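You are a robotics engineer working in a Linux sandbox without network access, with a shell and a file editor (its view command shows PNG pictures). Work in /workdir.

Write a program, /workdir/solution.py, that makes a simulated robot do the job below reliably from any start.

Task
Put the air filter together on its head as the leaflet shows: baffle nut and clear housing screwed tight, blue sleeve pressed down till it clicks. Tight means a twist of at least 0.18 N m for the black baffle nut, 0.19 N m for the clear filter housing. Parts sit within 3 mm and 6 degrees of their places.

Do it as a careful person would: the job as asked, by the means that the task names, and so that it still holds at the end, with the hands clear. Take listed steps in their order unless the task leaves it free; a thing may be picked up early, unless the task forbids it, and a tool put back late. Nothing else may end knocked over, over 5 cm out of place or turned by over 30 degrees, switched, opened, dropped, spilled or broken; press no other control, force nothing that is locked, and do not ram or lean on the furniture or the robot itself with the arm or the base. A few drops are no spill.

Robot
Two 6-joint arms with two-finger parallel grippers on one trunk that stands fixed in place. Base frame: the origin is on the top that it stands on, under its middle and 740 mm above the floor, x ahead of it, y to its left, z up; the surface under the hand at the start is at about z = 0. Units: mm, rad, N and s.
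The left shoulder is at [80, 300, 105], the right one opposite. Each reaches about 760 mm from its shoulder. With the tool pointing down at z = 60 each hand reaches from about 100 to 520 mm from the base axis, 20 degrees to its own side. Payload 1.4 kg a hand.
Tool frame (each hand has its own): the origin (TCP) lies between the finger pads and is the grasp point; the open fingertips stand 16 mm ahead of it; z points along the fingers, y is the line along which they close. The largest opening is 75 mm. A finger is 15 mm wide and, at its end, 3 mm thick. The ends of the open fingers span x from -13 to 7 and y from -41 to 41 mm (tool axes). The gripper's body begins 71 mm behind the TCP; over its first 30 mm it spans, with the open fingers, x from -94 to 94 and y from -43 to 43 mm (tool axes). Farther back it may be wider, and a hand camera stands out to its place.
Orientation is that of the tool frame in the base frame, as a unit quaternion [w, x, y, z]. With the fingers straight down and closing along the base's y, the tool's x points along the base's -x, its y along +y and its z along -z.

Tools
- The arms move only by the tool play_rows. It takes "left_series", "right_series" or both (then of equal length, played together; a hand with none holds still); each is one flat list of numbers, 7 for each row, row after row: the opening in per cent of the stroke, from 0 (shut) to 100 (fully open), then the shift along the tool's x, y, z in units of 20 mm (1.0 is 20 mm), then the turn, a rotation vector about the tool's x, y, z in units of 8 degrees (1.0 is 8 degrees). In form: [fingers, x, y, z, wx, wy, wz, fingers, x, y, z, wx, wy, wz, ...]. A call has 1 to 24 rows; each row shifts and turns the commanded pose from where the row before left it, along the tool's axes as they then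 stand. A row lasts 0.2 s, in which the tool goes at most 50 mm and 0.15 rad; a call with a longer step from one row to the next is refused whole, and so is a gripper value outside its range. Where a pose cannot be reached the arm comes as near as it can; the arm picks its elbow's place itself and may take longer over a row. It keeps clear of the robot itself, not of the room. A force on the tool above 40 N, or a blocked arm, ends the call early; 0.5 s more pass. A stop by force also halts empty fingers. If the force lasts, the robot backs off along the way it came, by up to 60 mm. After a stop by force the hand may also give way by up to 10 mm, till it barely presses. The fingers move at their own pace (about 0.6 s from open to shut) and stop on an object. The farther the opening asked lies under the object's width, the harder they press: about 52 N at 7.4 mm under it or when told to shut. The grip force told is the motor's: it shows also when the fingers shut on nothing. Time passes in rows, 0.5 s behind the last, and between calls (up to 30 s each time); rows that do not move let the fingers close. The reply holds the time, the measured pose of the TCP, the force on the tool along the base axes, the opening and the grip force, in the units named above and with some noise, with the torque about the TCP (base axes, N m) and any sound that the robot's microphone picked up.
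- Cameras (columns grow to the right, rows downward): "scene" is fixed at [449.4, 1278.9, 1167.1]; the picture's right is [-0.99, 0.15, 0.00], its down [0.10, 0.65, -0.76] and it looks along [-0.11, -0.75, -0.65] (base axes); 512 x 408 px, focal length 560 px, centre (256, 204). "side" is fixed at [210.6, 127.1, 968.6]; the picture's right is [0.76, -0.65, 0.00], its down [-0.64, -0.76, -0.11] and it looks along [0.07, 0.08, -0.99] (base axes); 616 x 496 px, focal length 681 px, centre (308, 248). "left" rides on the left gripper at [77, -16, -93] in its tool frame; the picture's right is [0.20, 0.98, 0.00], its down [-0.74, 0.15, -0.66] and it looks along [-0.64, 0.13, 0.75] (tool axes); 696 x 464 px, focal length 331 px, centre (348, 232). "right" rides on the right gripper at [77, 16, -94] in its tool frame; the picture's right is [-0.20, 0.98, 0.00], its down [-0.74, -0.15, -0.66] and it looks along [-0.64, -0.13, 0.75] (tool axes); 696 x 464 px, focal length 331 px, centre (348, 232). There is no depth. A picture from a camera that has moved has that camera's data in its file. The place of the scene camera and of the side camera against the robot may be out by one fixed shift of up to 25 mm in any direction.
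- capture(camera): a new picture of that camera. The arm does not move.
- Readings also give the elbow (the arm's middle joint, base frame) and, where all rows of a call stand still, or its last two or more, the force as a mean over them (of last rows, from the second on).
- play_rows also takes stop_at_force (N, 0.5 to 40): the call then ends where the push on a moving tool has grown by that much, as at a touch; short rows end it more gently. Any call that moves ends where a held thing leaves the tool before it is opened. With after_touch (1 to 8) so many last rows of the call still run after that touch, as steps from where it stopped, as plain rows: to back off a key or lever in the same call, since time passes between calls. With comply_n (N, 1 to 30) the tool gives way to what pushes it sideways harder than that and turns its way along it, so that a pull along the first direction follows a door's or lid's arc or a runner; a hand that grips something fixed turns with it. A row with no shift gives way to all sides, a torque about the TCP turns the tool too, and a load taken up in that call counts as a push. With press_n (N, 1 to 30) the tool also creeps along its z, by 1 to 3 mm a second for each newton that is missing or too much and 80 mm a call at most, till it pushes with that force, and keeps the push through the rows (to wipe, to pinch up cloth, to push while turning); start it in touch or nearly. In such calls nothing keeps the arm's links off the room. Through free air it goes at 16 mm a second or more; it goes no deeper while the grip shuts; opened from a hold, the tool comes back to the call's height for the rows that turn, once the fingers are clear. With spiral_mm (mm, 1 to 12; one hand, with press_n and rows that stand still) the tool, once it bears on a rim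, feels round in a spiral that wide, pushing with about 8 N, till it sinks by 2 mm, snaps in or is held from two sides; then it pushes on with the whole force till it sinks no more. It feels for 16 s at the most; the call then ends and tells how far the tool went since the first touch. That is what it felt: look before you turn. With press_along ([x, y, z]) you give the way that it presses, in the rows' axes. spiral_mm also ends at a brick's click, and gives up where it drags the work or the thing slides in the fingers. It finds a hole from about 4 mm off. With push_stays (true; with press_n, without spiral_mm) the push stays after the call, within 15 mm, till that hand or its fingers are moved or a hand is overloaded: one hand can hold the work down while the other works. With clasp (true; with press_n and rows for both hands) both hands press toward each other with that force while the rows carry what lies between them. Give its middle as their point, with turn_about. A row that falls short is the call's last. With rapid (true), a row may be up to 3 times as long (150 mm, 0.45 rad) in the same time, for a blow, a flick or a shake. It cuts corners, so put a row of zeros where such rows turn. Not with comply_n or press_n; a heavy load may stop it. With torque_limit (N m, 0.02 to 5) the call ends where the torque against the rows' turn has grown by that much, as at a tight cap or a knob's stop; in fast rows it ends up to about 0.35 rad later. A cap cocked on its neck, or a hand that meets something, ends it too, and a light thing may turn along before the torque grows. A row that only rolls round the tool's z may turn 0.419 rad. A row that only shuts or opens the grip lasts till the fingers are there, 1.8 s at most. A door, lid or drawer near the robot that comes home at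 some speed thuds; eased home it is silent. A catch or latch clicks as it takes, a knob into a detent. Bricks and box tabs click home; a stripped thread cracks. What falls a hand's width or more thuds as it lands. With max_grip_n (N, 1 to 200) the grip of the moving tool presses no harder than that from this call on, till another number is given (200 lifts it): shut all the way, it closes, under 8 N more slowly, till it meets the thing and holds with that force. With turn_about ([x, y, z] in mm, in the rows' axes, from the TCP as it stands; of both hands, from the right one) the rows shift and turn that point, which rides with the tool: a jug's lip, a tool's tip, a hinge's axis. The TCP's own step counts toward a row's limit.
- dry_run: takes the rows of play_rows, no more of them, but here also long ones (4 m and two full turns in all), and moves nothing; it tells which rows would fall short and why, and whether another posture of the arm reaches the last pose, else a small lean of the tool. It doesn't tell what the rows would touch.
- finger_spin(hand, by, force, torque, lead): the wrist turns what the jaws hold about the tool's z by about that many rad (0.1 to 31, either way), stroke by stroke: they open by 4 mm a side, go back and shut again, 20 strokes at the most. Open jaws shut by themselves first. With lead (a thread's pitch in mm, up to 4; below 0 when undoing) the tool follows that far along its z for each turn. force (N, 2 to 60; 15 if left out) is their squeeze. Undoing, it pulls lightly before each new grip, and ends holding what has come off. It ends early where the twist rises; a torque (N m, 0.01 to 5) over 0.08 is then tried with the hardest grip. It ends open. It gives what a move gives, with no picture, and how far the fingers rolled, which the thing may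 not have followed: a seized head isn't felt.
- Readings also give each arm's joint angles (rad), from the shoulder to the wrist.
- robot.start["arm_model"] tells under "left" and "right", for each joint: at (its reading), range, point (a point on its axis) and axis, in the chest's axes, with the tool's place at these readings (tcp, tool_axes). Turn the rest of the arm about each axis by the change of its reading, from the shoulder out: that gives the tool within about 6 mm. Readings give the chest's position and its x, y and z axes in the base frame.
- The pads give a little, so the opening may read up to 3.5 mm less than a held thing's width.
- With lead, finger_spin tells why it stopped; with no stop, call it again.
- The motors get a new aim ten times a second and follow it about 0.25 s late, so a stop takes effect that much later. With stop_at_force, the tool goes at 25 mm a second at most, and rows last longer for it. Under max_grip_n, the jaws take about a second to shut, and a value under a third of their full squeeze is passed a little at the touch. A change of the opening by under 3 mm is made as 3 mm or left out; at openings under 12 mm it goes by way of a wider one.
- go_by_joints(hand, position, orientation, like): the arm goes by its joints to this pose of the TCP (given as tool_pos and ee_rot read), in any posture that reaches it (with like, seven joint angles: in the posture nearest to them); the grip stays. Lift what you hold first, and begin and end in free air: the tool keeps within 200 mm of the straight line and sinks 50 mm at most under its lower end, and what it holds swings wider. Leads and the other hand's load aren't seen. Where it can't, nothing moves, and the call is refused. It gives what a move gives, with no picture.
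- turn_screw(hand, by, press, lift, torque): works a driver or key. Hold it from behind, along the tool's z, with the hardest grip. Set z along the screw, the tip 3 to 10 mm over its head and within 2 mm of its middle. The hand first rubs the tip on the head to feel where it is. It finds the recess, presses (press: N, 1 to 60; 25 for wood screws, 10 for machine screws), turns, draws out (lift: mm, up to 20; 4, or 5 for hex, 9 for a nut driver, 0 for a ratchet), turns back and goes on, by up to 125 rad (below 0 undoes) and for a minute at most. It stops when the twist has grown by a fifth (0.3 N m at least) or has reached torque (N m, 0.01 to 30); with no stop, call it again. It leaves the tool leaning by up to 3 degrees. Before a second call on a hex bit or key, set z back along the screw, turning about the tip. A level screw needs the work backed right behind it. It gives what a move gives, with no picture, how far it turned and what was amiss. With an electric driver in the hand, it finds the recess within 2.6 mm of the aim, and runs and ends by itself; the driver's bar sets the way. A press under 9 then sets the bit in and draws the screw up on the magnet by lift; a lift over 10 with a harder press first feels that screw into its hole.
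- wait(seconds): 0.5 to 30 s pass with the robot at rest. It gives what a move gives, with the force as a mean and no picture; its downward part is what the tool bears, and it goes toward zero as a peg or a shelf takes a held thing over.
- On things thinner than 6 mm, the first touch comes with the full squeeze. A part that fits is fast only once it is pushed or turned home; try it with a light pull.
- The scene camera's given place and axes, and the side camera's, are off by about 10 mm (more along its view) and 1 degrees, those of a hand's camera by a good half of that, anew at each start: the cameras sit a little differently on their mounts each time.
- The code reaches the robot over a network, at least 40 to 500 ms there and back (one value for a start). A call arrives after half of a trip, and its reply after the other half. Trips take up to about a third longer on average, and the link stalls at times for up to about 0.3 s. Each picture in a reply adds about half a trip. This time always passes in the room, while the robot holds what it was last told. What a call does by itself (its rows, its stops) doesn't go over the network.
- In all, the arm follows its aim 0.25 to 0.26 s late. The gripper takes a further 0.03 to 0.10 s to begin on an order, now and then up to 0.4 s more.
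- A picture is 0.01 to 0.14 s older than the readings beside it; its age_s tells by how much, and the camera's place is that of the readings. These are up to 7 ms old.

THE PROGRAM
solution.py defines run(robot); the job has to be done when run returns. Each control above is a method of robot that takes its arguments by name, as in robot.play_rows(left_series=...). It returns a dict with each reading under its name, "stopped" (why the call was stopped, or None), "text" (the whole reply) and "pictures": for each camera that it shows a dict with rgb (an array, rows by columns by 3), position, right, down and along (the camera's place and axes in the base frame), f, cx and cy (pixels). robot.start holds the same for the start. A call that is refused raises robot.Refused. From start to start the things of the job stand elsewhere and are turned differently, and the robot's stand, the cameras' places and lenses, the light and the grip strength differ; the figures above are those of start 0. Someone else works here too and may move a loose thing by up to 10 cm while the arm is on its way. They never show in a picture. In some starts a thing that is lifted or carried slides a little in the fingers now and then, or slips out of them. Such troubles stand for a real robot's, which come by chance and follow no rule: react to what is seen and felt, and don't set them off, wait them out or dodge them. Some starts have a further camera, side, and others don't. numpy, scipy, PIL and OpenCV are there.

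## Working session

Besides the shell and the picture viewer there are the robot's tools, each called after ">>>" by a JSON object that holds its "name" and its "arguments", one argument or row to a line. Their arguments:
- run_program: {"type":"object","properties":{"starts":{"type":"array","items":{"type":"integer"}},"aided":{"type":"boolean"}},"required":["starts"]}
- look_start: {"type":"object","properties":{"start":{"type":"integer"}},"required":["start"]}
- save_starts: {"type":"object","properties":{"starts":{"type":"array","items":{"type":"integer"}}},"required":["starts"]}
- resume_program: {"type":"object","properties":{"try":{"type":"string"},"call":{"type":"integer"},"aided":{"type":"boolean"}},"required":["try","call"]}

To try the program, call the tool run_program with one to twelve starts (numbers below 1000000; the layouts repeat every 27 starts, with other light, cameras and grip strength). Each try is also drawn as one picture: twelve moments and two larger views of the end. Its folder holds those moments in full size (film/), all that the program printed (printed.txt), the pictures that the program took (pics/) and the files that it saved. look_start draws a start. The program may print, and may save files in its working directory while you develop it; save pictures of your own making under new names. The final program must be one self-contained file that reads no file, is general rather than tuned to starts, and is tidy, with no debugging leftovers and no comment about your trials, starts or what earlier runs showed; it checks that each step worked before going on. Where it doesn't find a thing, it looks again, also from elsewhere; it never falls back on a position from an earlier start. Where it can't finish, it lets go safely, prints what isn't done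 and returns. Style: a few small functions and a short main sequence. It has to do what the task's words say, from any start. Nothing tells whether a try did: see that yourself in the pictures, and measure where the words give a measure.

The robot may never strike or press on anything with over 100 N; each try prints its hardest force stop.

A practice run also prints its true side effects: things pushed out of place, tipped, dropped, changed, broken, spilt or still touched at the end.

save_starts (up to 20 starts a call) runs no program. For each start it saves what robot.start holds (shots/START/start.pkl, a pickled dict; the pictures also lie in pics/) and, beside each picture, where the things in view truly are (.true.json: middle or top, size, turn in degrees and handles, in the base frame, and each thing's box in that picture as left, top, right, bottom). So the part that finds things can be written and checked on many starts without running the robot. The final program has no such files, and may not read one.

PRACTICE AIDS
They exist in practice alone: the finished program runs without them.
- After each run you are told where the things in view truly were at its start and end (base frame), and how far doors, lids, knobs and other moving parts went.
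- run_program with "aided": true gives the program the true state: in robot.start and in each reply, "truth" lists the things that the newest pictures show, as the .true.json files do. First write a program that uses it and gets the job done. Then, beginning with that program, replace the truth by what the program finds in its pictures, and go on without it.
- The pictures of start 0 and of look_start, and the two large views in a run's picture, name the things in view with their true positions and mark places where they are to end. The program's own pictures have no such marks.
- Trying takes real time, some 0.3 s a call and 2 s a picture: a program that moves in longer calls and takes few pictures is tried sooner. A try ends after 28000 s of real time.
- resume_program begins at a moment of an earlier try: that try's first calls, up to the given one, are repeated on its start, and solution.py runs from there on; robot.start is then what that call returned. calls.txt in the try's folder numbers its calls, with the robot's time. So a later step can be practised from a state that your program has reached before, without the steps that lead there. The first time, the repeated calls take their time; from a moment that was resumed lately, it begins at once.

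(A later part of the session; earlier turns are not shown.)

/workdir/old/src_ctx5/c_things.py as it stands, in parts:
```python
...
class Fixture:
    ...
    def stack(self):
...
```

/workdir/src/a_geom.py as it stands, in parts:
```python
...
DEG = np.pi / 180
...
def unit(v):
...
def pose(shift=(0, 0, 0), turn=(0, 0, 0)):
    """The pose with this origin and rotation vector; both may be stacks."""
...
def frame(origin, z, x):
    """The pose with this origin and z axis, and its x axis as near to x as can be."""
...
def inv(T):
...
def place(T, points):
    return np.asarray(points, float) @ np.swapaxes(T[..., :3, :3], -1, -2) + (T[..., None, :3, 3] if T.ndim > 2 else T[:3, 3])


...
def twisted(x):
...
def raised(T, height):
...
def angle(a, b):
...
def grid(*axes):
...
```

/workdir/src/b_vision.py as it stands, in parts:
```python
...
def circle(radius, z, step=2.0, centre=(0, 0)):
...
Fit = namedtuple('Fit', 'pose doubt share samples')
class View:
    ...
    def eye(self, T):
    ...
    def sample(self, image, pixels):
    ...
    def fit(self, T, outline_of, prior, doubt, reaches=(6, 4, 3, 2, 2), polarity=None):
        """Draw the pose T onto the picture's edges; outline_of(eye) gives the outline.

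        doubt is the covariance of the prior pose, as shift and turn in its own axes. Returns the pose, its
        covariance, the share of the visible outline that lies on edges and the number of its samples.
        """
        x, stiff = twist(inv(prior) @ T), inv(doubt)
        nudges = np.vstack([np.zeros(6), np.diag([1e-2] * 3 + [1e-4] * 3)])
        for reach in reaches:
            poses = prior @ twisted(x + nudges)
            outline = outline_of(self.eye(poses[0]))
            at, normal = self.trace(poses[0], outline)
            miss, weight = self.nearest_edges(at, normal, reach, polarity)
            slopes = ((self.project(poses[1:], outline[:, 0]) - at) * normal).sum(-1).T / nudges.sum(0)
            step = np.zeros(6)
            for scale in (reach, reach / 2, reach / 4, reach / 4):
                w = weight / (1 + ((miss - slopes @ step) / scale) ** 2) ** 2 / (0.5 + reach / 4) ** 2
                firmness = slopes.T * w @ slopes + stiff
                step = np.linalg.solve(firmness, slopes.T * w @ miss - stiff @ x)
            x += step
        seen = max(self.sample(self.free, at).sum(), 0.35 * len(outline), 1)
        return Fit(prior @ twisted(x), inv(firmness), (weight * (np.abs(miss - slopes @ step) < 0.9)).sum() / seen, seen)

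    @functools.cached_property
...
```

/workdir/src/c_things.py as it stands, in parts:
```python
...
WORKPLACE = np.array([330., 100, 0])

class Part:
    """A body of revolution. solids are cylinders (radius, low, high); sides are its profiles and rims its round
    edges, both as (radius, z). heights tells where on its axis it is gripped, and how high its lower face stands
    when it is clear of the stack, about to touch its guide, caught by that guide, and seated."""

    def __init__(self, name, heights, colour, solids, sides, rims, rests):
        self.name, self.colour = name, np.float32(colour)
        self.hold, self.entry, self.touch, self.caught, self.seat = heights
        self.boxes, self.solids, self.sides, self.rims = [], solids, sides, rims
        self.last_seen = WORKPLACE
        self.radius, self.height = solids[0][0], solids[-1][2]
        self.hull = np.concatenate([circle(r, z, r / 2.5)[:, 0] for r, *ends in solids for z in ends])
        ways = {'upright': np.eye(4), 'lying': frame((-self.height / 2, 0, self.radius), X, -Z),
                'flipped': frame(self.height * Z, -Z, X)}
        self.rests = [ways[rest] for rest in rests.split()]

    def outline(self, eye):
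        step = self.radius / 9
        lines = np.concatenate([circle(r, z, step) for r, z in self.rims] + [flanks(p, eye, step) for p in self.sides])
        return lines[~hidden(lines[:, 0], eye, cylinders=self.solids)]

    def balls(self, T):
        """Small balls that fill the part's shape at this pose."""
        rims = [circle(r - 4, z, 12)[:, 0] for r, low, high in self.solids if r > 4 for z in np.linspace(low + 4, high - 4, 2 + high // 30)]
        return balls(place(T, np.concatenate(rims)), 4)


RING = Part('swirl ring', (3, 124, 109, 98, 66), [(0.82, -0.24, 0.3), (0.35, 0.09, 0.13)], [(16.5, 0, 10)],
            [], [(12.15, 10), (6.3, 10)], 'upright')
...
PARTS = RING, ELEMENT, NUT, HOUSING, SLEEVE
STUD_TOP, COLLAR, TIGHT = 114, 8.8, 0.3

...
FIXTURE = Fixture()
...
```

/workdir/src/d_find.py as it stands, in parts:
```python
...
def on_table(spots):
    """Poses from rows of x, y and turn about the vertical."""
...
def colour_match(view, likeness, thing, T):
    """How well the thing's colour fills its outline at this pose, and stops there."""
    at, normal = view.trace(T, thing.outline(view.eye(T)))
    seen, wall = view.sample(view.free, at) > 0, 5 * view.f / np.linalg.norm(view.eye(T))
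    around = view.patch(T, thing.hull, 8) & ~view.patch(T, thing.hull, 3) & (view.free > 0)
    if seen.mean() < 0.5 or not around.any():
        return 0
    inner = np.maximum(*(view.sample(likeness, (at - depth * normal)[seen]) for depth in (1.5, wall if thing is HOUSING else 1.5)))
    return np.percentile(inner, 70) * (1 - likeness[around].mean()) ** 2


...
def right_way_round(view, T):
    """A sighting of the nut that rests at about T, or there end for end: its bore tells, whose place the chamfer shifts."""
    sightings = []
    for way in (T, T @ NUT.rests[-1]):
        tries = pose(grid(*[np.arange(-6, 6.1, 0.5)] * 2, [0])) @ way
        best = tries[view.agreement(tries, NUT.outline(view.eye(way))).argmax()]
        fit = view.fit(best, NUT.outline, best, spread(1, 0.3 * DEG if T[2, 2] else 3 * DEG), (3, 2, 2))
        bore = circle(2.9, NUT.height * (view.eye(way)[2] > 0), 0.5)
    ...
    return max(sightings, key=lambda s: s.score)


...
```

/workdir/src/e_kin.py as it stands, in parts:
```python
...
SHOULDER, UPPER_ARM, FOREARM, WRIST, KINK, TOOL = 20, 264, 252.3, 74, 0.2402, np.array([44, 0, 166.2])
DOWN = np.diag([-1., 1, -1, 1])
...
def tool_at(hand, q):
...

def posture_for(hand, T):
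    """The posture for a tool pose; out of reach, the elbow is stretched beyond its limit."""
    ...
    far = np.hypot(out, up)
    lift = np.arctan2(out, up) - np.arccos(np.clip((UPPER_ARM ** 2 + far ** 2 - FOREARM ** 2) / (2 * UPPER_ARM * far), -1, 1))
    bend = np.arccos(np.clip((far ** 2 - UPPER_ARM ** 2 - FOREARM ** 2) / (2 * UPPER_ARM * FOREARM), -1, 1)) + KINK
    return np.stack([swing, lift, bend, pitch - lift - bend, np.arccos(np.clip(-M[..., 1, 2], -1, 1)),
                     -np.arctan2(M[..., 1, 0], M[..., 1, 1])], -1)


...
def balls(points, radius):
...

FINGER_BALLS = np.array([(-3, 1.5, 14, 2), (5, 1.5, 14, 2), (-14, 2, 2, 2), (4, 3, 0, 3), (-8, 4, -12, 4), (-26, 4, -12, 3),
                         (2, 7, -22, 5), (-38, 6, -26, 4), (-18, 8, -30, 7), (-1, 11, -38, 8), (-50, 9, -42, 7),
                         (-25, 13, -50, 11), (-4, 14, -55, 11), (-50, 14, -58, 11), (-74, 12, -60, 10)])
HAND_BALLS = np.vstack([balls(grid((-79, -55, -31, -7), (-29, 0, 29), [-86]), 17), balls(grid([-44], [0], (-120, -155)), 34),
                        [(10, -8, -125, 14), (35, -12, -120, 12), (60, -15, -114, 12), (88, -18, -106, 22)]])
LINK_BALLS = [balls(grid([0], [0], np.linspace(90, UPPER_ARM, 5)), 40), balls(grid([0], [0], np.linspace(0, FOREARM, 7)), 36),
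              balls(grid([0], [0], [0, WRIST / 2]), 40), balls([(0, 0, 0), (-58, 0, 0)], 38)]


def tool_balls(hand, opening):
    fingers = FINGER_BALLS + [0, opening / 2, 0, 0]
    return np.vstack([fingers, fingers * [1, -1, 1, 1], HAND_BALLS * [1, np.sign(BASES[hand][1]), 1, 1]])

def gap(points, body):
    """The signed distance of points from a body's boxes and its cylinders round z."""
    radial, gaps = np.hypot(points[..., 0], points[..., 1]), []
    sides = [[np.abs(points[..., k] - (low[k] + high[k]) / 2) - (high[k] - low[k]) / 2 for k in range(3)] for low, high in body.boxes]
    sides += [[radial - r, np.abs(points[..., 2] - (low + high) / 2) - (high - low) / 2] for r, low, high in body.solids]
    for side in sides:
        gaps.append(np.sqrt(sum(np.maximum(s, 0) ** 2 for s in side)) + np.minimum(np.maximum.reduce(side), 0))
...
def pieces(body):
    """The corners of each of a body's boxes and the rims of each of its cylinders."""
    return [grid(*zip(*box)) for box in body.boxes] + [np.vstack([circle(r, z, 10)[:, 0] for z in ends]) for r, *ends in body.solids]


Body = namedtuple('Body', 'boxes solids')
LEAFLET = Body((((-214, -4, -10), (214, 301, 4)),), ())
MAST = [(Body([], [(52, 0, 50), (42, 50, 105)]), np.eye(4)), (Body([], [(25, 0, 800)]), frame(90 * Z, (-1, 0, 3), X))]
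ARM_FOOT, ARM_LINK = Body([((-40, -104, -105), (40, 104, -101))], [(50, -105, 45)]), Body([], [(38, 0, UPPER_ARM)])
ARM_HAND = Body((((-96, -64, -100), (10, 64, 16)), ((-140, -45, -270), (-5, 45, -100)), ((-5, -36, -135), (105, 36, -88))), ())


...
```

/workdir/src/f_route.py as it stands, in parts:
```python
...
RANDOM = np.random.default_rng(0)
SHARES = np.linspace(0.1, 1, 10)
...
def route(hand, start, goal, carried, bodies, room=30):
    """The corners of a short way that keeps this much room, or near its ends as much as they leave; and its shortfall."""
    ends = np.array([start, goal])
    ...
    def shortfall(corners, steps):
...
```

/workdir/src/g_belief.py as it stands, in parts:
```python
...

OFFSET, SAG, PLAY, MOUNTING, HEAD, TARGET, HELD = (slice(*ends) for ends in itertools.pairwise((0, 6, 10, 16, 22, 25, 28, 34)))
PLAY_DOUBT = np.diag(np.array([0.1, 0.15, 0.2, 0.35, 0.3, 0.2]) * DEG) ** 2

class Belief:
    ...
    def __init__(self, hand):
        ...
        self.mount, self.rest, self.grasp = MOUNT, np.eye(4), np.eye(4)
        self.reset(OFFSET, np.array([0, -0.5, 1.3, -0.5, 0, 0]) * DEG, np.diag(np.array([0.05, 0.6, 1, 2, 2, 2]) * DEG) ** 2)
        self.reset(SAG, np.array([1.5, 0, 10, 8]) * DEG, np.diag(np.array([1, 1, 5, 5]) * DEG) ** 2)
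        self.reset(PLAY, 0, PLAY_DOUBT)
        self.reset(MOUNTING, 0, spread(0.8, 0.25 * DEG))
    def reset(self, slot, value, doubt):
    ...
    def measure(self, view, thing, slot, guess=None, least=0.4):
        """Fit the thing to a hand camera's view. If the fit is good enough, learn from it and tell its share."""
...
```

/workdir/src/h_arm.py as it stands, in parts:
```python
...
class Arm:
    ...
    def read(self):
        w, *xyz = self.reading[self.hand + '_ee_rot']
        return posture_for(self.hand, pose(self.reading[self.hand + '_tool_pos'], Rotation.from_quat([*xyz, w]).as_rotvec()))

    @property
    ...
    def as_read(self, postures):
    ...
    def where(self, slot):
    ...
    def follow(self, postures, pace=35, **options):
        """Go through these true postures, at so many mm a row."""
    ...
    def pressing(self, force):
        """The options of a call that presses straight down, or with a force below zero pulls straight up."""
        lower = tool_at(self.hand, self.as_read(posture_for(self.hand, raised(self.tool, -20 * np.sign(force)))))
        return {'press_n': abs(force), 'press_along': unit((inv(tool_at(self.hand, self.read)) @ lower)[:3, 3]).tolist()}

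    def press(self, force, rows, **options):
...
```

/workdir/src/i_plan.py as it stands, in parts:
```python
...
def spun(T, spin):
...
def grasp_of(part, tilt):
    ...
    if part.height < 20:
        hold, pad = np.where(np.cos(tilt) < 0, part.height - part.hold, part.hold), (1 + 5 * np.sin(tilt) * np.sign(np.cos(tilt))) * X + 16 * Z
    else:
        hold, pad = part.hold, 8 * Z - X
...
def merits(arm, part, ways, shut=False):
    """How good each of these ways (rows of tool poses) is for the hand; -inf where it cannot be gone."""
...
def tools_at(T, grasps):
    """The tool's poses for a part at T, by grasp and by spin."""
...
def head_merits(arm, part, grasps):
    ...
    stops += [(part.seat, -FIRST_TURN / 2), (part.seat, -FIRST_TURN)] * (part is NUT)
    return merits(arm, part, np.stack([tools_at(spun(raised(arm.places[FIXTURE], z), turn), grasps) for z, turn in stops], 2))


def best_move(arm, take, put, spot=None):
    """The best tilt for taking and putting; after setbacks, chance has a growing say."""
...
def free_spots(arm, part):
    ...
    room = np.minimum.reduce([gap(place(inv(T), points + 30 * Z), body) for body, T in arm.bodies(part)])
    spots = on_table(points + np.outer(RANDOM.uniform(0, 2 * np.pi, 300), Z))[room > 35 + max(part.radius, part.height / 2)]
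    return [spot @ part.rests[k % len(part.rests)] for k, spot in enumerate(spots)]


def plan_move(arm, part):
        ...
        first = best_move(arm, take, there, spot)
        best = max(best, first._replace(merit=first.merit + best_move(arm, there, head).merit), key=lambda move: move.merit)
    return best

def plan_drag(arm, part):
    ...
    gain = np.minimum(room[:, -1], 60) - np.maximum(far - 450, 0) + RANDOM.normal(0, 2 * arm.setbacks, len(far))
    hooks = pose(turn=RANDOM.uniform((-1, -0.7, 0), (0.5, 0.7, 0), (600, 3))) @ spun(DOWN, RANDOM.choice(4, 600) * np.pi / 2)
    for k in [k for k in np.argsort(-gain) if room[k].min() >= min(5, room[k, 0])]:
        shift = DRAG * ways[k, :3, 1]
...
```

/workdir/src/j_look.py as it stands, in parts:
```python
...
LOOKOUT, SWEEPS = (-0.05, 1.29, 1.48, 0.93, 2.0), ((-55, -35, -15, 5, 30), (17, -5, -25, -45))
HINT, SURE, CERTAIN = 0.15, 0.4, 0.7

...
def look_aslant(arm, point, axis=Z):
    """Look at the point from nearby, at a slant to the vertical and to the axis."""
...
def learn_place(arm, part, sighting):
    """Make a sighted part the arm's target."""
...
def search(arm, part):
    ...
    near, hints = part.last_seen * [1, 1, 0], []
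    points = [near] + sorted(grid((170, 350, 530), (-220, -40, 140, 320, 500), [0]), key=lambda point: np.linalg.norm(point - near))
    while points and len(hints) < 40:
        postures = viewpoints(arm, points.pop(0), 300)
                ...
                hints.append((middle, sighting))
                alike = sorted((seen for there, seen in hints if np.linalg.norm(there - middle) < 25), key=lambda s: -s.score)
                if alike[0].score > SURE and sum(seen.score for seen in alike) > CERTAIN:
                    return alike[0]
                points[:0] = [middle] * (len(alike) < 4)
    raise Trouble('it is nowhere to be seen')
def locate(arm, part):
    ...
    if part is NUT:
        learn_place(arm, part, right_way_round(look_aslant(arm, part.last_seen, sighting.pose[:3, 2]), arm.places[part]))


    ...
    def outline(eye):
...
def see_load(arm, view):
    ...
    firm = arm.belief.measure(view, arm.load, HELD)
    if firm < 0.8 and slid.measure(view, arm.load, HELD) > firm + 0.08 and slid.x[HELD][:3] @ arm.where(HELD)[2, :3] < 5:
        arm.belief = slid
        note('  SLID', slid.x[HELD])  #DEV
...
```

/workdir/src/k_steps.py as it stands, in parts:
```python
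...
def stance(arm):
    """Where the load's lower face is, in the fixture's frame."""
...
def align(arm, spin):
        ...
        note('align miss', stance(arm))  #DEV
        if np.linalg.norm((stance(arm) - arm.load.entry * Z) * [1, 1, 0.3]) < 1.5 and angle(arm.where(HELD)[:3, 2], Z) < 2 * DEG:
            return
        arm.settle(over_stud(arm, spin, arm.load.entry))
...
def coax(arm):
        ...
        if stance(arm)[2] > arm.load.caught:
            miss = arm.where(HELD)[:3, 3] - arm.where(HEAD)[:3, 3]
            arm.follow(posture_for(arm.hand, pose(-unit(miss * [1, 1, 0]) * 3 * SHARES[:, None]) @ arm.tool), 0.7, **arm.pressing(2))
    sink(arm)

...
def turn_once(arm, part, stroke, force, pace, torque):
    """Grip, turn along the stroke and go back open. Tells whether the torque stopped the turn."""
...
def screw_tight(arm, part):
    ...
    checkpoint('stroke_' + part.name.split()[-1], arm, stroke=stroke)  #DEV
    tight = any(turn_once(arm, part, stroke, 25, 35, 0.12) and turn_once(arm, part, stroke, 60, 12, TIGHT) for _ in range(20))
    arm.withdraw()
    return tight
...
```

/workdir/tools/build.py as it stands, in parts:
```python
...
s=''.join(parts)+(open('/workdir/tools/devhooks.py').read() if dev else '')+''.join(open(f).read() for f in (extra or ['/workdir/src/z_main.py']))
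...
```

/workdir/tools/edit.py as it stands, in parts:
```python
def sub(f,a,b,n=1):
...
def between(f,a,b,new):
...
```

```bash
cd /workdir; cp -r src old/src_ctx8; python3 - <<'EOF'
exec(open('/workdir/tools/edit.py').read())
sub('src/a_geom.py',"""    return np.asarray(points, float) @ np.swapaxes(T[..., :3, :3], -1, -2) + (T[..., None, :3, 3] if T.ndim > 2 else T[:3, 3])
""","""    origin = T[..., None, :3, 3] if T.ndim > 2 else T[:3, 3]
    return np.asarray(points, float) @ np.swapaxes(T[..., :3, :3], -1, -2) + origin
""")
sub('src/b_vision.py',"""        return Fit(prior @ twisted(x), inv(firmness), (weight * (np.abs(miss - slopes @ step) < 0.9)).sum() / seen, seen)
""","""        on_edges = (weight * (np.abs(miss - slopes @ step) < 0.9)).sum()
        return Fit(prior @ twisted(x), inv(firmness), on_edges / seen, seen)
""")
f='src/c_things.py'
between(f,"class Part:","    def outline(self, eye):",'''class Part:
    """A body of revolution. solids are cylinders (radius, low, high); sides are its profiles and rims its round
    edges, both as (radius, z). It is gripped at the height hold. stages tells how high its lower face stands when it
    is clear of the stack, about to touch its guide, caught by that guide, and seated."""
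    boxes = ()

    def __init__(self, name, hold, stages, rests, colour, solids, sides, rims):
        self.name, self.hold, self.colour, self.last_seen = name, hold, np.float32(colour), WORKPLACE
        self.entry, self.touch, self.caught, self.seat = stages
        self.solids, self.sides, self.rims = solids, sides, rims
        self.radius, self.height = solids[0][0], solids[-1][2]
        self.hull = np.concatenate([circle(r, z, r / 2.5)[:, 0] for r, *ends in solids for z in ends])
        ways = {'upright': np.eye(4), 'lying': frame((-self.height / 2, 0, self.radius), X, -Z),
                'flipped': frame(self.height * Z, -Z, X)}
        self.rests = [ways[rest] for rest in rests]

''')
sub(f,"""        rims = [circle(r - 4, z, 12)[:, 0] for r, low, high in self.solids if r > 4 for z in np.linspace(low + 4, high - 4, 2 + high // 30)]
""","""        rims = [circle(r - 4, z, 12)[:, 0] for r, low, high in self.solids if r > 4
                for z in np.linspace(low + 4, high - 4, 2 + high // 30)]
""")
between(f,"RING = Part(","PARTS = ","""RING = Part('swirl ring', hold=3, stages=(124, 109, 98, 66), rests=['upright'],
            colour=[(0.82, -0.24, 0.3), (0.35, 0.09, 0.13)], solids=[(16.5, 0, 10)],
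            sides=[], rims=[(12.15, 10), (6.3, 10)])
ELEMENT = Part('filter element', hold=20, stages=(124, 109, 98, 76), rests=['upright', 'lying'],
               colour=[(0.35, 0.03, -0.34), (0.55, 0.12, 0.2)], solids=[(13, 0, 32)],
               sides=[[(13, 0), (13, 32)]], rims=[(13, 0.3), (13, 31.7), (6.3, 31.8), (6.3, 0.2)])
NUT = Part('baffle nut', hold=2.5, stages=(125, 116.5, 116, 108), rests=['upright', 'lying', 'flipped'],
           colour=[(-0.28, -0.23, 0.3), (0.4, 0.08, 0.1)], solids=[(15.7, 0, 9), (14, 9, 12)],
           sides=[[(15.7, 0), (15.7, 9)]], rims=[(15.7, 0), (15.7, 9), (14, 12), (3.2, 12), (3.2, 0)])
HOUSING = Part('filter housing', hold=55, stages=(131, 64, 82, 56), rests=['lying', 'upright'],
               colour=[(0.6, -0.31, 0.32), (0.6, 0.09, 0.11)],
               solids=[(23.4, 0, 77), (12, 77, 86), (5.5, 86, 93), (3.1, 93, 100)],
               sides=[[(23.4, 0), (23.4, 77), (19.5, 81.5), (13, 86), (6, 88)], [(6.3, 88), (6.3, 93.4)],
                      [(3.1, 93.4), (3.1, 100)]],
               rims=[(23.5, 0), (20.3, 0), (23.5, 8.8), (3.1, 100)])
SLEEVE = Part('guard sleeve', hold=50, stages=(166, 80, 66, 56), rests=['upright', 'lying'],
              colour=[(-0.15, -0.5, 0.7), (0.9, 0.2, 0.22)], solids=[(27.3, 0, 62)],
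              sides=[[(27.3, 0), (27.3, 62)]], rims=[(27.3, 0), (27.3, 62), (23.9, 62), (23.9, 0)])
""")
f='src/d_find.py'
sub(f,"""    seen, wall = view.sample(view.free, at) > 0, 5 * view.f / np.linalg.norm(view.eye(T))
""","""    seen = view.sample(view.free, at) > 0
    wall = 5 * view.f / np.linalg.norm(view.eye(T)) if thing is HOUSING else 1.5
""")
sub(f,"for depth in (1.5, wall if thing is HOUSING else 1.5)))","for depth in (1.5, wall)))")
sub(f,'''"""A sighting of the nut that rests at about T, or there end for end: its bore tells, whose place the chamfer shifts."""''',
 '''"""A sighting of the nut at about T, or there end for end; the place of its bore in its outline tells which."""''')
f='src/e_kin.py'
sub(f,"""    lift = np.arctan2(out, up) - np.arccos(np.clip((UPPER_ARM ** 2 + far ** 2 - FOREARM ** 2) / (2 * UPPER_ARM * far), -1, 1))
    bend = np.arccos(np.clip((far ** 2 - UPPER_ARM ** 2 - FOREARM ** 2) / (2 * UPPER_ARM * FOREARM), -1, 1)) + KINK
""","""    lift = np.arctan2(out, up) - corner_angle(UPPER_ARM, far, FOREARM)
    bend = np.pi + KINK - corner_angle(UPPER_ARM, FOREARM, far)
""")
sub(f,'''def posture_for(hand, T):''','''def corner_angle(a, b, opposite):
    return np.arccos(np.clip((a ** 2 + b ** 2 - opposite ** 2) / (2 * a * b), -1, 1))


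def posture_for(hand, T):''')
between(f,"FINGER_BALLS = ","\n\ndef tool_balls","""FINGER_BALLS = np.array([(-3, 1.5, 14, 2), (5, 1.5, 14, 2), (-14, 2, 2, 2), (4, 3, 0, 3), (-8, 4, -12, 4),
                         (-26, 4, -12, 3), (2, 7, -22, 5), (-38, 6, -26, 4), (-18, 8, -30, 7), (-1, 11, -38, 8),
                         (-50, 9, -42, 7), (-25, 13, -50, 11), (-4, 14, -55, 11), (-50, 14, -58, 11),
                         (-74, 12, -60, 10)])
HAND_BALLS = np.vstack([balls(grid((-79, -55, -31, -7), (-29, 0, 29), [-86]), 17),
                        balls(grid([-44], [0], (-120, -155)), 34),
                        [(10, -8, -125, 14), (35, -12, -120, 12), (60, -15, -114, 12), (88, -18, -106, 22)]])
LINK_BALLS = [balls(np.outer(np.linspace(90, UPPER_ARM, 5), Z), 40), balls(np.outer(np.linspace(0, FOREARM, 7), Z), 36),
              balls(np.outer([0, WRIST / 2], Z), 40), balls([(0, 0, 0), (-58, 0, 0)], 38)]
""")
between(f,"    radial, gaps = np.hypot","    for side in sides:","""    def beyond(axis, low, high):
        return np.abs(points[..., axis] - (low + high) / 2) - (high - low) / 2

    radial, gaps = np.hypot(points[..., 0], points[..., 1]), []
    sides = [[beyond(k, low[k], high[k]) for k in range(3)] for low, high in body.boxes]
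    sides += [[radial - r, beyond(2, low, high)] for r, low, high in body.solids]
""")
sub(f,"""    return [grid(*zip(*box)) for box in body.boxes] + [np.vstack([circle(r, z, 10)[:, 0] for z in ends]) for r, *ends in body.solids]
""","""    rims = [np.vstack([circle(r, z, 10)[:, 0] for z in ends]) for r, *ends in body.solids]
    return [grid(*zip(*box)) for box in body.boxes] + rims
""")
sub(f,"""ARM_HAND = Body((((-96, -64, -100), (10, 64, 16)), ((-140, -45, -270), (-5, 45, -100)), ((-5, -36, -135), (105, 36, -88))), ())
""","""ARM_HAND = Body([((-96, -64, -100), (10, 64, 16)), ((-140, -45, -270), (-5, 45, -100)),
                 ((-5, -36, -135), (105, 36, -88))], [])
""")
sub(f,"LEAFLET = Body((((-214, -4, -10), (214, 301, 4)),), ())","LEAFLET = Body(boxes=(((-214, -4, -10), (214, 301, 4)),), solids=())")
sub('src/f_route.py','''"""The corners of a short way that keeps this much room, or near its ends as much as they leave; and its shortfall."""''',
 '''"""The corners of a short way that keeps this much room (near its ends, what they leave), and its shortfall."""''')
f='src/g_belief.py'
sub(f,"""OFFSET, SAG, PLAY, MOUNTING, HEAD, TARGET, HELD = (slice(*ends) for ends in itertools.pairwise((0, 6, 10, 16, 22, 25, 28, 34)))
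""","""OFFSET, SAG, PLAY, MOUNTING = slice(0, 6), slice(6, 10), slice(10, 16), slice(16, 22)
HEAD, TARGET, HELD = slice(22, 25), slice(25, 28), slice(28, 34)
""")
sub(f,"""        self.reset(OFFSET, np.array([0, -0.5, 1.3, -0.5, 0, 0]) * DEG, np.diag(np.array([0.05, 0.6, 1, 2, 2, 2]) * DEG) ** 2)
        self.reset(SAG, np.array([1.5, 0, 10, 8]) * DEG, np.diag(np.array([1, 1, 5, 5]) * DEG) ** 2)
""","""        self.reset(OFFSET, np.radians([0, -0.5, 1.3, -0.5, 0, 0]), np.diag(np.radians([0.05, 0.6, 1, 2, 2, 2])) ** 2)
        self.reset(SAG, np.radians([1.5, 0, 10, 8]), np.diag(np.radians([1, 1, 5, 5])) ** 2)
""")
sub(f,"np.diag(np.array([0.1, 0.15, 0.2, 0.35, 0.3, 0.2]) * DEG) ** 2","np.diag(np.radians([0.1, 0.15, 0.2, 0.35, 0.3, 0.2])) ** 2")
f='src/h_arm.py'
sub(f,"""        return posture_for(self.hand, pose(self.reading[self.hand + '_tool_pos'], Rotation.from_quat([*xyz, w]).as_rotvec()))
""","""        turn = Rotation.from_quat([*xyz, w]).as_rotvec()
        return posture_for(self.hand, pose(self.reading[self.hand + '_tool_pos'], turn))
""")
sub(f,"""        lower = tool_at(self.hand, self.as_read(posture_for(self.hand, raised(self.tool, -20 * np.sign(force)))))
        return {'press_n': abs(force), 'press_along': unit((inv(tool_at(self.hand, self.read)) @ lower)[:3, 3]).tolist()}
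""","""        ahead = tool_at(self.hand, self.as_read(posture_for(self.hand, raised(self.tool, -20 * np.sign(force)))))
        way = (inv(tool_at(self.hand, self.read)) @ ahead)[:3, 3]
        return {'press_n': abs(force), 'press_along': unit(way).tolist()}
""")
f='src/i_plan.py'
sub(f,"""        hold, pad = np.where(np.cos(tilt) < 0, part.height - part.hold, part.hold), (1 + 5 * np.sin(tilt) * np.sign(np.cos(tilt))) * X + 16 * Z
""","""        hold = np.where(np.cos(tilt) < 0, part.height - part.hold, part.hold)
        pad = (1 + 5 * np.sin(tilt) * np.sign(np.cos(tilt))) * X + 16 * Z
""")
sub(f,"""    return merits(arm, part, np.stack([tools_at(spun(raised(arm.places[FIXTURE], z), turn), grasps) for z, turn in stops], 2))
""","""    ways = [tools_at(spun(raised(arm.places[FIXTURE], z), turn), grasps) for z, turn in stops]
    return merits(arm, part, np.stack(ways, 2))
""")
sub(f,"""    spots = on_table(points + np.outer(RANDOM.uniform(0, 2 * np.pi, 300), Z))[room > 35 + max(part.radius, part.height / 2)]
    return [spot @ part.rests[k % len(part.rests)] for k, spot in enumerate(spots)]
""","""    spots = on_table(points + np.outer(RANDOM.uniform(0, 2 * np.pi, 300), Z))
    free = spots[room > 35 + max(part.radius, part.height / 2)]
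    return [spot @ rest for spot, rest in zip(free, itertools.cycle(part.rests))]
""")
sub(f,"""        best = max(best, first._replace(merit=first.merit + best_move(arm, there, head).merit), key=lambda move: move.merit)
""","""        both = first._replace(merit=first.merit + best_move(arm, there, head).merit)
        best = max(best, both, key=lambda move: move.merit)
""")
sub(f,"""    hooks = pose(turn=RANDOM.uniform((-1, -0.7, 0), (0.5, 0.7, 0), (600, 3))) @ spun(DOWN, RANDOM.choice(4, 600) * np.pi / 2)
""","""    leans = pose(turn=RANDOM.uniform((-1, -0.7, 0), (0.5, 0.7, 0), (600, 3)))
    hooks = leans @ spun(DOWN, RANDOM.choice(4, 600) * np.pi / 2)
""")
f='src/j_look.py'
sub(f,"""    points = [near] + sorted(grid((170, 350, 530), (-220, -40, 140, 320, 500), [0]), key=lambda point: np.linalg.norm(point - near))
""","""    points = [near] + sorted(SEARCH_POINTS, key=lambda point: np.linalg.norm(point - near))
""")
sub(f,"HINT, SURE, CERTAIN =","SEARCH_POINTS = grid((170, 350, 530), (-220, -40, 140, 320, 500), [0])\nHINT, SURE, CERTAIN =")
sub(f,"""                alike = sorted((seen for there, seen in hints if np.linalg.norm(there - middle) < 25), key=lambda s: -s.score)
                if alike[0].score > SURE and sum(seen.score for seen in alike) > CERTAIN:
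                    return alike[0]
""","""                alike = [seen for there, seen in hints if np.linalg.norm(there - middle) < 25]
                best = max(alike, key=lambda s: s.score)
                if best.score > SURE and sum(seen.score for seen in alike) > CERTAIN:
                    return best
""")
sub(f,"""        learn_place(arm, part, right_way_round(look_aslant(arm, part.last_seen, sighting.pose[:3, 2]), arm.places[part]))
""","""        view = look_aslant(arm, part.last_seen, sighting.pose[:3, 2])
        learn_place(arm, part, right_way_round(view, arm.places[part]))
""")
sub(f,"""    if firm < 0.8 and slid.measure(view, arm.load, HELD) > firm + 0.08 and slid.x[HELD][:3] @ arm.where(HELD)[2, :3] < 5:
""","""    up = arm.where(HELD)[2, :3]
    if firm < 0.8 and slid.measure(view, arm.load, HELD) > firm + 0.08 and slid.x[HELD][:3] @ up < 5:
""")
f='src/k_steps.py'
sub(f,"""        if np.linalg.norm((stance(arm) - arm.load.entry * Z) * [1, 1, 0.3]) < 1.5 and angle(arm.where(HELD)[:3, 2], Z) < 2 * DEG:
""","""        miss = (stance(arm) - arm.load.entry * Z) * [1, 1, 0.3]
        if np.linalg.norm(miss) < 1.5 and angle(arm.where(HELD)[:3, 2], Z) < 2 * DEG:
""")
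sub(f,"""            miss = arm.where(HELD)[:3, 3] - arm.where(HEAD)[:3, 3]
            arm.follow(posture_for(arm.hand, pose(-unit(miss * [1, 1, 0]) * 3 * SHARES[:, None]) @ arm.tool), 0.7, **arm.pressing(2))
""","""            inward = unit((arm.where(HEAD) - arm.where(HELD))[:3, 3] * [1, 1, 0])
            arm.follow(posture_for(arm.hand, pose(np.outer(3 * SHARES, inward)) @ arm.tool), 0.7, **arm.pressing(2))
""")
sub(f,"""    tight = any(turn_once(arm, part, stroke, 25, 35, 0.12) and turn_once(arm, part, stroke, 60, 12, TIGHT) for _ in range(20))
""","""    tight = any(turn_once(arm, part, stroke, force=25, pace=35, torque=SNUG)
                and turn_once(arm, part, stroke, force=60, pace=12, torque=TIGHT) for _ in range(20))
""")
sub('src/c_things.py',"STUD_TOP, COLLAR, TIGHT = 114, 8.8, 0.3","STUD_TOP, COLLAR = 114, 8.8\nSNUG, TIGHT = 0.12, 0.3")
EOF
awk 'length>120 && !/#DEV/ {print FILENAME":"FNR": "$0}' src/*.py; python3 tools/build.py; cat tools/lib.py | head -30; cat /tmp/t1.py
```

```text
1610 lines
import glob,sys,pickle,json
sys.path[:0]=['/workdir/tools']
for _f in sorted(glob.glob('/workdir/src/[a-y]_*.py')): exec(compile(open(_f).read(),_f,'exec'))
from common import start, truth
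from zoom import zoom
from sheet import sheet
from PIL import Image
np.set_printoptions(precision=2,suppress=True,linewidth=170)
def loadpic(path):
    p=json.load(open(path[:-4]+'.json')); p['rgb']=np.array(Image.open(path).convert('RGB')); return p
def draw(view,items,box=None,k=2,gamma=0.8):
    im=(255*(np.clip(view.rgb,0,255)/255)**gamma).astype(np.uint8); marks=[]
    for it in items:
        T,o=it[:2]; uv=view.project(T,o[:,0] if o.ndim==3 else o); fr=view.sample(view.free,uv)
        marks+=[(u,v,(it[2] if len(it)>2 else 'lime') if f else 'red') for (u,v),f in zip(uv,fr)]
    return zoom(im,box or (0,0,im.shape[1],im.shape[0]),k,marks=marks)
def toolpose(r,h):
    q=r[h+'_ee_rot']; return pose(r[h+'_tool_pos'],Rotation.from_quat([q[1],q[2],q[3],q[0]]).as_rotvec())
NAMES={'white swirl ring':RING,'bronze filter element':ELEMENT,'black baffle nut':NUT,'clear filter housing':HOUSING,'blue guard sleeve':SLEEVE}
def snaps(d,h='left'): return [pickle.load(open(f,'rb')) for f in sorted(glob.glob(f'{d}/snap_{h}_*.pkl'))]
def survey_views(d):
    S=snaps(d); ms=[fit_mount(s['pic'],s['r']['left_opening'],1) for s in S[:3]]; m=max(ms,key=lambda m:m[1])[0]
    return [hand_view(s['pic'],toolpose(s['r'],'left'),m,s['r']['left_opening'],1) if s['cam']=='left' else View(s['pic']) for s in S[3:]],ms
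def true_pose(t):
    p=NAMES[t['name']]
    if t['tilt']<45: return pose(np.array(t['centre'])-p.height/2*Z)
    a=np.array([np.cos(t['yaw']*DEG),np.sin(t['yaw']*DEG),0]); return frame(np.array(t['centre'])-50*a,a,Z)

def true_pose(t):
    p=NAMES[t['name']]
exec(open('/workdir/tools/lib.py').read())
import time
for n in (eval(sys.argv[1])):
    a,b,F=fake(n); teleport(a,HIGH); line=f'{n:2d}'; t0=time.time()
    for part in PARTS:
        m=plan_move(a,part); tag=''
        if m.merit==-np.inf: teleport(b,HIGH); m=plan_move(a,part); tag="R"
        line+=f' | {m.merit:5.1f} {m.tilt/DEG:4.0f} '+tag+('via'+('L' if m.spot[2,2]==0 else 'U') if m.spot is not None else '    ')
        del a.places[part]; on_head(part,True)
        if part in PARTS[2:]:
            t,s,l=plan_stroke(a,part,raised(a.places[F],part.seat+1)); line+=f' ({t/DEG:.0f},{l/DEG:.0f})'
    print(line,'%.0fs'%(time.time()-t0),flush=True)
```

```bash
cd /workdir; python3 - <<'EOF'
import glob, numpy as np
def load(d):
    g={}
    for f in sorted(glob.glob(d+'/[a-y]_*.py')): exec(compile(open(f).read(),f,'exec'),g)
    return g
A,B=load('old/src_ctx8'),load('src')
rng=np.random.default_rng(1)
q=rng.uniform(*A['LIMITS'],(500,6)); T=A['tool_at']('left',q); T[::3,:3,3]*=1.5
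print('ik',np.abs(A['posture_for']('left',T)-B['posture_for']('left',T)).max())
p=rng.uniform(-150,150,(1000,3))
for n in ('FIXTURE','LEAFLET','ARM_HAND','ARM_FOOT','RING','ELEMENT','NUT','HOUSING','SLEEVE'):
    print(n,np.abs(A['gap'](p,A[n])-B['gap'](p,B[n])).max(), all(np.allclose(a,b) for a,b in zip(A['pieces'](A[n]),B['pieces'](B[n]))),end='; ')
print()
for a,b in zip(A['PARTS'],B['PARTS']):
    for k,v in a.__dict__.items():
        w=getattr(b,k)
        same=(str(v)==str(w)) if k!='boxes' else not w
        if not same: print('diff',a.name,k)
    print(np.allclose(A['grasp_of'](a,A['TILTS']),B['grasp_of'](b,B['TILTS'])),end=' ')
for n in ('FINGER_BALLS','HAND_BALLS','PLAY_DOUBT'): print(np.allclose(A[n],B[n]),end=' ')
print([np.allclose(a,b) for a,b in zip(A['LINK_BALLS'],B['LINK_BALLS'])], np.allclose(A['Belief']('left').P,B['Belief']('left').P), np.allclose(A['Belief']('left').x,B['Belief']('left').x))
EOF
timeout 500 python3 /tmp/t1.py "range(0,27,4)"; python3 tools/build.py final; grep -n -i -E "DEV|note\(|sketch|trace\(self, '|checkpoint|open\(|pickle|start [0-9]" solution.py
```

```text
ik 1.7763568394002505e-15
FIXTURE 0.0 True; LEAFLET 0.0 True; ARM_HAND 0.0 True; ARM_FOOT 0.0 True; RING 0.0 True; ELEMENT 0.0 True; NUT 0.0 True; HOUSING 0.0 True; SLEEVE 0.0 True; 
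True True True True True True True True [True, True, True, True] True True
 0 |  -3.2    7      |  -2.7    7      |  -2.5    7      (-7,252) |  -4.6   77      (-7,240) |  -3.9   22      (-7,240) 0s
 4 |  -3.3    7      |  -2.5   15      |  -2.7   22      (0,228) |  -5.3   77      (0,228) |  -2.7   30      (0,228) 0s
 8 |  -3.3    7      |  -2.5   15      |  -2.6    7      (0,240) |  -2.8  -45      (0,240) |  -2.7   30      (0,240) 0s
12 |  -3.3   15      |  -2.5   15      |  -2.6   15      (0,240) | -10.0  115 viaL (0,240) |  -2.7   30      (0,240) 1s
16 |  -3.3   15      |  -2.6   15      |  -2.6   15      (0,228) |  -3.9  -45      (0,228) |  -2.7   30      (0,228) 0s
20 |  -3.3   15      |  -2.6   15      |  -2.6   15      (0,240) |  -6.6   90 viaL (0,240) |  -2.8   45      (0,240) 0s
24 |  -3.3   15      |  -2.5   15      |  -2.7   22      (0,228) |  -8.4  115 viaL (0,228) |  -2.7   30      (0,228) 0s
1517 lines
```

>>> {"name": "run_program", "arguments": {
  "starts": [1003,1004,1005,1006,1007,1008,1009,1010,1011,1012,1013,1014]
}}

```text
start 1003: the program ran to its end; ended at 685 s after 315 calls; force stops 0; side effects: none; picture: runs/037_start1003/film.png
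truly, at the start (base frame, mm): white swirl ring middle [198.0, 98.0, 5.0], turned 122.0 degrees; bronze filter element middle [430.0, 59.0, 16.0], turned -104.0 degrees; black baffle nut middle [555.0, 453.0, 6.0], turned -112.0 degrees; clear filter housing middle [194.0, -35.0, 23.0], turned -14.0 degrees; blue guard sleeve middle [247.0, 217.0, 31.0], turned 134.0 degrees; filter leaflet middle [584.0, -23.0, 133.0], turned -133.0 degrees
truly, at the end (base frame, mm): white swirl ring middle [359.0, 157.0, 71.0], turned 155.0 degrees; bronze filter element middle [358.0, 158.0, 92.0], turned -97.0 degrees; black baffle nut middle [359.0, 158.0, 114.0], turned 51.0 degrees; clear filter housing middle [359.0, 158.0, 106.0], turned 74.0 degrees; blue guard sleeve middle [359.0, 158.0, 87.0], turned 108.0 degrees; filter leaflet middle [584.0, -23.0, 133.0], turned -133.0 degrees

start 1004: the program ran to its end; ended at 76 s after 47 calls; force stops 0; side effects: none; picture: runs/037_start1004/film.png
truly, at the start (base frame, mm): white swirl ring middle [352.0, -72.0, 5.0], turned -132.0 degrees; bronze filter element middle [60.0, -63.0, 16.0], turned -178.0 degrees; black baffle nut middle [243.0, 160.0, 6.0], turned -31.0 degrees; clear filter housing middle [264.0, -113.0, 23.0], turned -54.0 degrees; blue guard sleeve middle [358.0, 182.0, 31.0], turned -86.0 degrees; filter leaflet middle [529.0, -112.0, 133.0], turned -133.0 degrees; green pane middle [666.0, 501.0, 21.0], turned -135.0 degrees; white pane middle [725.0, 560.0, 21.0], turned -135.0 degrees
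truly, at the end (base frame, mm): white swirl ring middle [505.0, 290.0, 5.0], turned -35.0 degrees; bronze filter element middle [60.0, -63.0, 16.0], turned -178.0 degrees; black baffle nut middle [243.0, 160.0, 6.0], turned -31.0 degrees; clear filter housing middle [264.0, -113.0, 23.0], turned -54.0 degrees; blue guard sleeve middle [358.0, 182.0, 31.0], turned -86.0 degrees; filter leaflet middle [529.0, -112.0, 133.0], turned -133.0 degrees
Giving up, as OpenCV(4.12.0) /io/opencv/modules/imgproc/src/imgwarp.cpp:1703: error: (-215:Assertion failed) !_map1.empty() in function 'remap'
. Not done: swirl ring, filter element, baffle nut, filter housing, guard sleeve

start 1005: the program ran to its end; ended at 695 s after 370 calls; force stops 2, the hardest at 40 N; side effects: none; picture: runs/037_start1005/film.png
truly, at the start (base frame, mm): white swirl ring middle [300.0, 233.0, 5.0], turned 139.0 degrees; bronze filter element middle [333.0, 281.0, 16.0], turned 113.0 degrees; black baffle nut middle [514.0, 319.0, 6.0], turned -82.0 degrees; clear filter housing middle [107.0, -87.0, 23.0], turned -31.0 degrees; blue guard sleeve middle [409.0, 342.0, 31.0], turned -46.0 degrees; filter leaflet middle [502.0, -85.0, 133.0], turned -135.0 degrees
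truly, at the end (base frame, mm): white swirl ring middle [358.0, 158.0, 71.0], turned 114.0 degrees; bronze filter element middle [358.0, 157.0, 92.0], turned 86.0 degrees; black baffle nut middle [359.0, 158.0, 114.0], turned 78.0 degrees; clear filter housing middle [335.0, -351.0, 24.0], turned 129.0 degrees; blue guard sleeve middle [409.0, 342.0, 31.0], turned -46.0 degrees; filter leaflet middle [502.0, -85.0, 133.0], turned -135.0 degrees
filter housing: it slipped out of the fingers
filter housing: it cannot be reached
filter housing: it cannot be reached
filter housing: it cannot be reached
filter housing: it cannot be reached
filter housing: it cannot be reached
filter housing: it cannot be reached
filter housing: it cannot be reached
filter housing: it cannot be reached
filter housing: it cannot be reached
filter housing: it is nowhere to be seen
filter housing: it is nowhere to be seen
filter housing: it cannot be reached
filter housing: it cannot be reached
Giving up, as the filter housing could not be mounted. Not done: filter housing, guard sleeve

start 1006: the program ran to its end; ended at 556 s after 335 calls; force stops 0; side effects: none; picture: runs/037_start1006/film.png
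truly, at the start (base frame, mm): white swirl ring middle [456.0, 318.0, 5.0], turned 28.0 degrees; bronze filter element middle [427.0, 23.0, 16.0], turned -108.0 degrees; black baffle nut middle [481.0, 235.0, 6.0], turned -106.0 degrees; clear filter housing middle [239.0, 225.0, 23.0], turned 26.0 degrees; blue guard sleeve middle [302.0, 4.0, 31.0], turned 65.0 degrees; filter leaflet middle [589.0, -13.0, 133.0], turned -135.0 degrees
truly, at the end (base frame, mm): white swirl ring middle [358.0, 158.0, 71.0], turned 1.0 degrees; bronze filter element middle [359.0, 158.0, 92.0], turned -99.0 degrees; black baffle nut middle [359.0, 158.0, 114.0], turned 79.0 degrees; clear filter housing middle [359.0, 158.0, 106.0], turned -169.0 degrees; blue guard sleeve middle [359.0, 158.0, 87.0], turned 87.0 degrees; filter leaflet middle [589.0, -13.0, 133.0], turned -135.0 degrees
filter housing: it has been moved
filter housing: it is no longer in its place

start 1007: the program ran to its end; ended at 583 s after 317 calls; force stops 0; side effects: none; picture: runs/037_start1007/film.png
truly, at the start (base frame, mm): white swirl ring middle [449.0, 278.0, 5.0], turned 40.0 degrees; bronze filter element middle [182.0, 130.0, 16.0], turned 97.0 degrees; black baffle nut middle [316.0, 223.0, 6.0], turned 167.0 degrees; clear filter housing middle [269.0, -77.0, 23.0], turned -132.0 degrees; blue guard sleeve middle [427.0, 201.0, 31.0], turned -48.0 degrees; filter leaflet middle [498.0, -155.0, 133.0], turned -131.0 degrees; green pane middle [701.0, 536.0, 21.0], turned -135.0 degrees
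truly, at the end (base frame, mm): white swirl ring middle [287.0, 87.0, 71.0], turned -23.0 degrees; bronze filter element middle [288.0, 87.0, 92.0], turned 117.0 degrees; black baffle nut middle [288.0, 87.0, 114.0], turned -19.0 degrees; clear filter housing middle [288.0, 87.0, 106.0], turned -4.0 degrees; blue guard sleeve middle [288.0, 87.0, 87.0], turned -76.0 degrees; filter leaflet middle [498.0, -155.0, 133.0], turned -131.0 degrees

start 1008: the program ran to its end; ended at 657 s after 379 calls; force stops 0; side effects: none; picture: runs/037_start1008/film.png
truly, at the start (base frame, mm): white swirl ring middle [297.0, 253.0, 5.0], turned -27.0 degrees; bronze filter element middle [293.0, 33.0, 16.0], turned -116.0 degrees; black baffle nut middle [439.0, 99.0, 6.0], turned -151.0 degrees; clear filter housing middle [194.0, 147.0, 23.0], turned 22.0 degrees; blue guard sleeve middle [391.0, 308.0, 31.0], turned 138.0 degrees; filter leaflet middle [547.0, -36.0, 133.0], turned -130.0 degrees
truly, at the end (base frame, mm): white swirl ring middle [359.0, 158.0, 71.0], turned -41.0 degrees; bronze filter element middle [359.0, 157.0, 92.0], turned -95.0 degrees; black baffle nut middle [359.0, 158.0, 114.0], turned 47.0 degrees; clear filter housing middle [359.0, 158.0, 106.0], turned 99.0 degrees; blue guard sleeve middle [359.0, 158.0, 87.0], turned 107.0 degrees; filter leaflet middle [547.0, -36.0, 133.0], turned -130.0 degrees

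start 1009: the program ran to its end; ended at 718 s after 370 calls; force stops 0; side effects: none; picture: runs/037_start1009/film.png
truly, at the start (base frame, mm): white swirl ring middle [365.0, 379.0, 5.0], turned 59.0 degrees; bronze filter element middle [272.0, 2.0, 16.0], turned -164.0 degrees; black baffle nut middle [355.0, 66.0, 6.0], turned -16.0 degrees; clear filter housing middle [393.0, 160.0, 23.0], turned 146.0 degrees; blue guard sleeve middle [539.0, 288.0, 31.0], turned 85.0 degrees; filter leaflet middle [470.0, -84.0, 133.0], turned -136.0 degrees; green pane middle [701.0, 607.0, 21.0], turned -135.0 degrees
truly, at the end (base frame, mm): white swirl ring middle [288.0, 158.0, 71.0], turned 6.0 degrees; bronze filter element middle [288.0, 158.0, 92.0], turned -145.0 degrees; black baffle nut middle [288.0, 158.0, 114.0], turned -122.0 degrees; clear filter housing middle [288.0, 158.0, 106.0], turned 45.0 degrees; blue guard sleeve middle [288.0, 158.0, 87.0], turned 44.0 degrees; filter leaflet middle [470.0, -84.0, 133.0], turned -136.0 degrees
filter housing: it stands elsewhere

start 1010: the program ran to its end; ended at 575 s after 323 calls; force stops 0; side effects: none; picture: runs/037_start1010/film.png
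truly, at the start (base frame, mm): white swirl ring middle [513.0, 229.0, 5.0], turned -168.0 degrees; bronze filter element middle [164.0, 246.0, 16.0], turned -148.0 degrees; black baffle nut middle [304.0, 242.0, 6.0], turned -123.0 degrees; clear filter housing middle [251.0, -61.0, 23.0], turned -151.0 degrees; blue guard sleeve middle [213.0, 122.0, 31.0], turned 34.0 degrees; filter leaflet middle [547.0, -67.0, 133.0], turned -139.0 degrees
truly, at the end (base frame, mm): white swirl ring middle [359.0, 157.0, 71.0], turned 178.0 degrees; bronze filter element middle [358.0, 158.0, 92.0], turned 173.0 degrees; black baffle nut middle [359.0, 158.0, 114.0], turned 100.0 degrees; clear filter housing middle [359.0, 158.0, 106.0], turned 4.0 degrees; blue guard sleeve middle [359.0, 158.0, 87.0], turned 43.0 degrees; filter leaflet middle [547.0, -67.0, 133.0], turned -139.0 degrees

start 1011: the program ran to its end; ended at 575 s after 340 calls; force stops 0; side effects: none; picture: runs/037_start1011/film.png
truly, at the start (base frame, mm): white swirl ring middle [427.0, 79.0, 5.0], turned 45.0 degrees; bronze filter element middle [187.0, -44.0, 16.0], turned 16.0 degrees; black baffle nut middle [457.0, 290.0, 6.0], turned -15.0 degrees; clear filter housing middle [318.0, 55.0, 23.0], turned 79.0 degrees; blue guard sleeve middle [271.0, 349.0, 31.0], turned 51.0 degrees; filter leaflet middle [532.0, -71.0, 133.0], turned -133.0 degrees
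truly, at the end (base frame, mm): white swirl ring middle [358.0, 158.0, 71.0], turned 44.0 degrees; bronze filter element middle [359.0, 157.0, 92.0], turned 61.0 degrees; black baffle nut middle [359.0, 158.0, 114.0], turned 158.0 degrees; clear filter housing middle [359.0, 158.0, 106.0], turned 37.0 degrees; blue guard sleeve middle [359.0, 158.0, 87.0], turned -11.0 degrees; filter leaflet middle [532.0, -71.0, 133.0], turned -133.0 degrees
filter housing: it stands elsewhere

start 1012: the program ran to its end; ended at 561 s after 313 calls; force stops 0; side effects: none; picture: runs/037_start1012/film.png
truly, at the start (base frame, mm): white swirl ring middle [504.0, 332.0, 5.0], turned 95.0 degrees; bronze filter element middle [415.0, 32.0, 16.0], turned 47.0 degrees; black baffle nut middle [205.0, 217.0, 6.0], turned 142.0 degrees; clear filter housing middle [130.0, -114.0, 23.0], turned -85.0 degrees; blue guard sleeve middle [168.0, 12.0, 31.0], turned -11.0 degrees; filter leaflet middle [540.0, -93.0, 133.0], turned -131.0 degrees; green pane middle [701.0, 536.0, 21.0], turned -135.0 degrees
truly, at the end (base frame, mm): white swirl ring middle [288.0, 87.0, 71.0], turned 56.0 degrees; bronze filter element middle [288.0, 87.0, 92.0], turned 68.0 degrees; black baffle nut middle [288.0, 87.0, 114.0], turned -56.0 degrees; clear filter housing middle [288.0, 87.0, 106.0], turned -16.0 degrees; blue guard sleeve middle [288.0, 87.0, 87.0], turned 23.0 degrees; filter leaflet middle [540.0, -93.0, 133.0], turned -131.0 degrees

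start 1013: the program ran to its end; ended at 596 s after 325 calls; force stops 0; side effects: none; picture: runs/037_start1013/film.png
truly, at the start (base frame, mm): white swirl ring middle [364.0, 19.0, 5.0], turned -35.0 degrees; bronze filter element middle [442.0, 55.0, 16.0], turned 155.0 degrees; black baffle nut middle [215.0, 200.0, 6.0], turned -55.0 degrees; clear filter housing middle [285.0, -49.0, 23.0], turned 116.0 degrees; blue guard sleeve middle [518.0, 225.0, 31.0], turned 136.0 degrees; filter leaflet middle [471.0, -154.0, 133.0], turned -129.0 degrees; green pane middle [737.0, 571.0, 21.0], turned -135.0 degrees
truly, at the end (base frame, mm): white swirl ring middle [323.0, 123.0, 71.0], turned -39.0 degrees; bronze filter element middle [324.0, 122.0, 92.0], turned 160.0 degrees; black baffle nut middle [323.0, 122.0, 114.0], turned 119.0 degrees; clear filter housing middle [323.0, 122.0, 106.0], turned 62.0 degrees; blue guard sleeve middle [323.0, 122.0, 87.0], turned 110.0 degrees; filter leaflet middle [471.0, -154.0, 133.0], turned -129.0 degrees
filter element: it has been moved
filter element: it is no longer in its place

start 1014: the program ran to its end; ended at 613 s after 336 calls; force stops 0; side effects: none; picture: runs/037_start1014/film.png
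truly, at the start (base frame, mm): white swirl ring middle [254.0, 362.0, 5.0], turned -96.0 degrees; bronze filter element middle [448.0, 362.0, 16.0], turned -130.0 degrees; black baffle nut middle [402.0, 283.0, 6.0], turned 66.0 degrees; clear filter housing middle [154.0, 76.0, 23.0], turned 128.0 degrees; blue guard sleeve middle [368.0, 429.0, 31.0], turned 152.0 degrees; filter leaflet middle [535.0, 28.0, 133.0], turned -127.0 degrees
truly, at the end (base frame, mm): white swirl ring middle [323.0, 193.0, 71.0], turned -160.0 degrees; bronze filter element middle [323.0, 193.0, 92.0], turned -171.0 degrees; black baffle nut middle [323.0, 193.0, 114.0], turned -120.0 degrees; clear filter housing middle [323.0, 193.0, 106.0], turned 69.0 degrees; blue guard sleeve middle [323.0, 193.0, 87.0], turned 101.0 degrees; filter leaflet middle [535.0, 28.0, 133.0], turned -127.0 degrees
```

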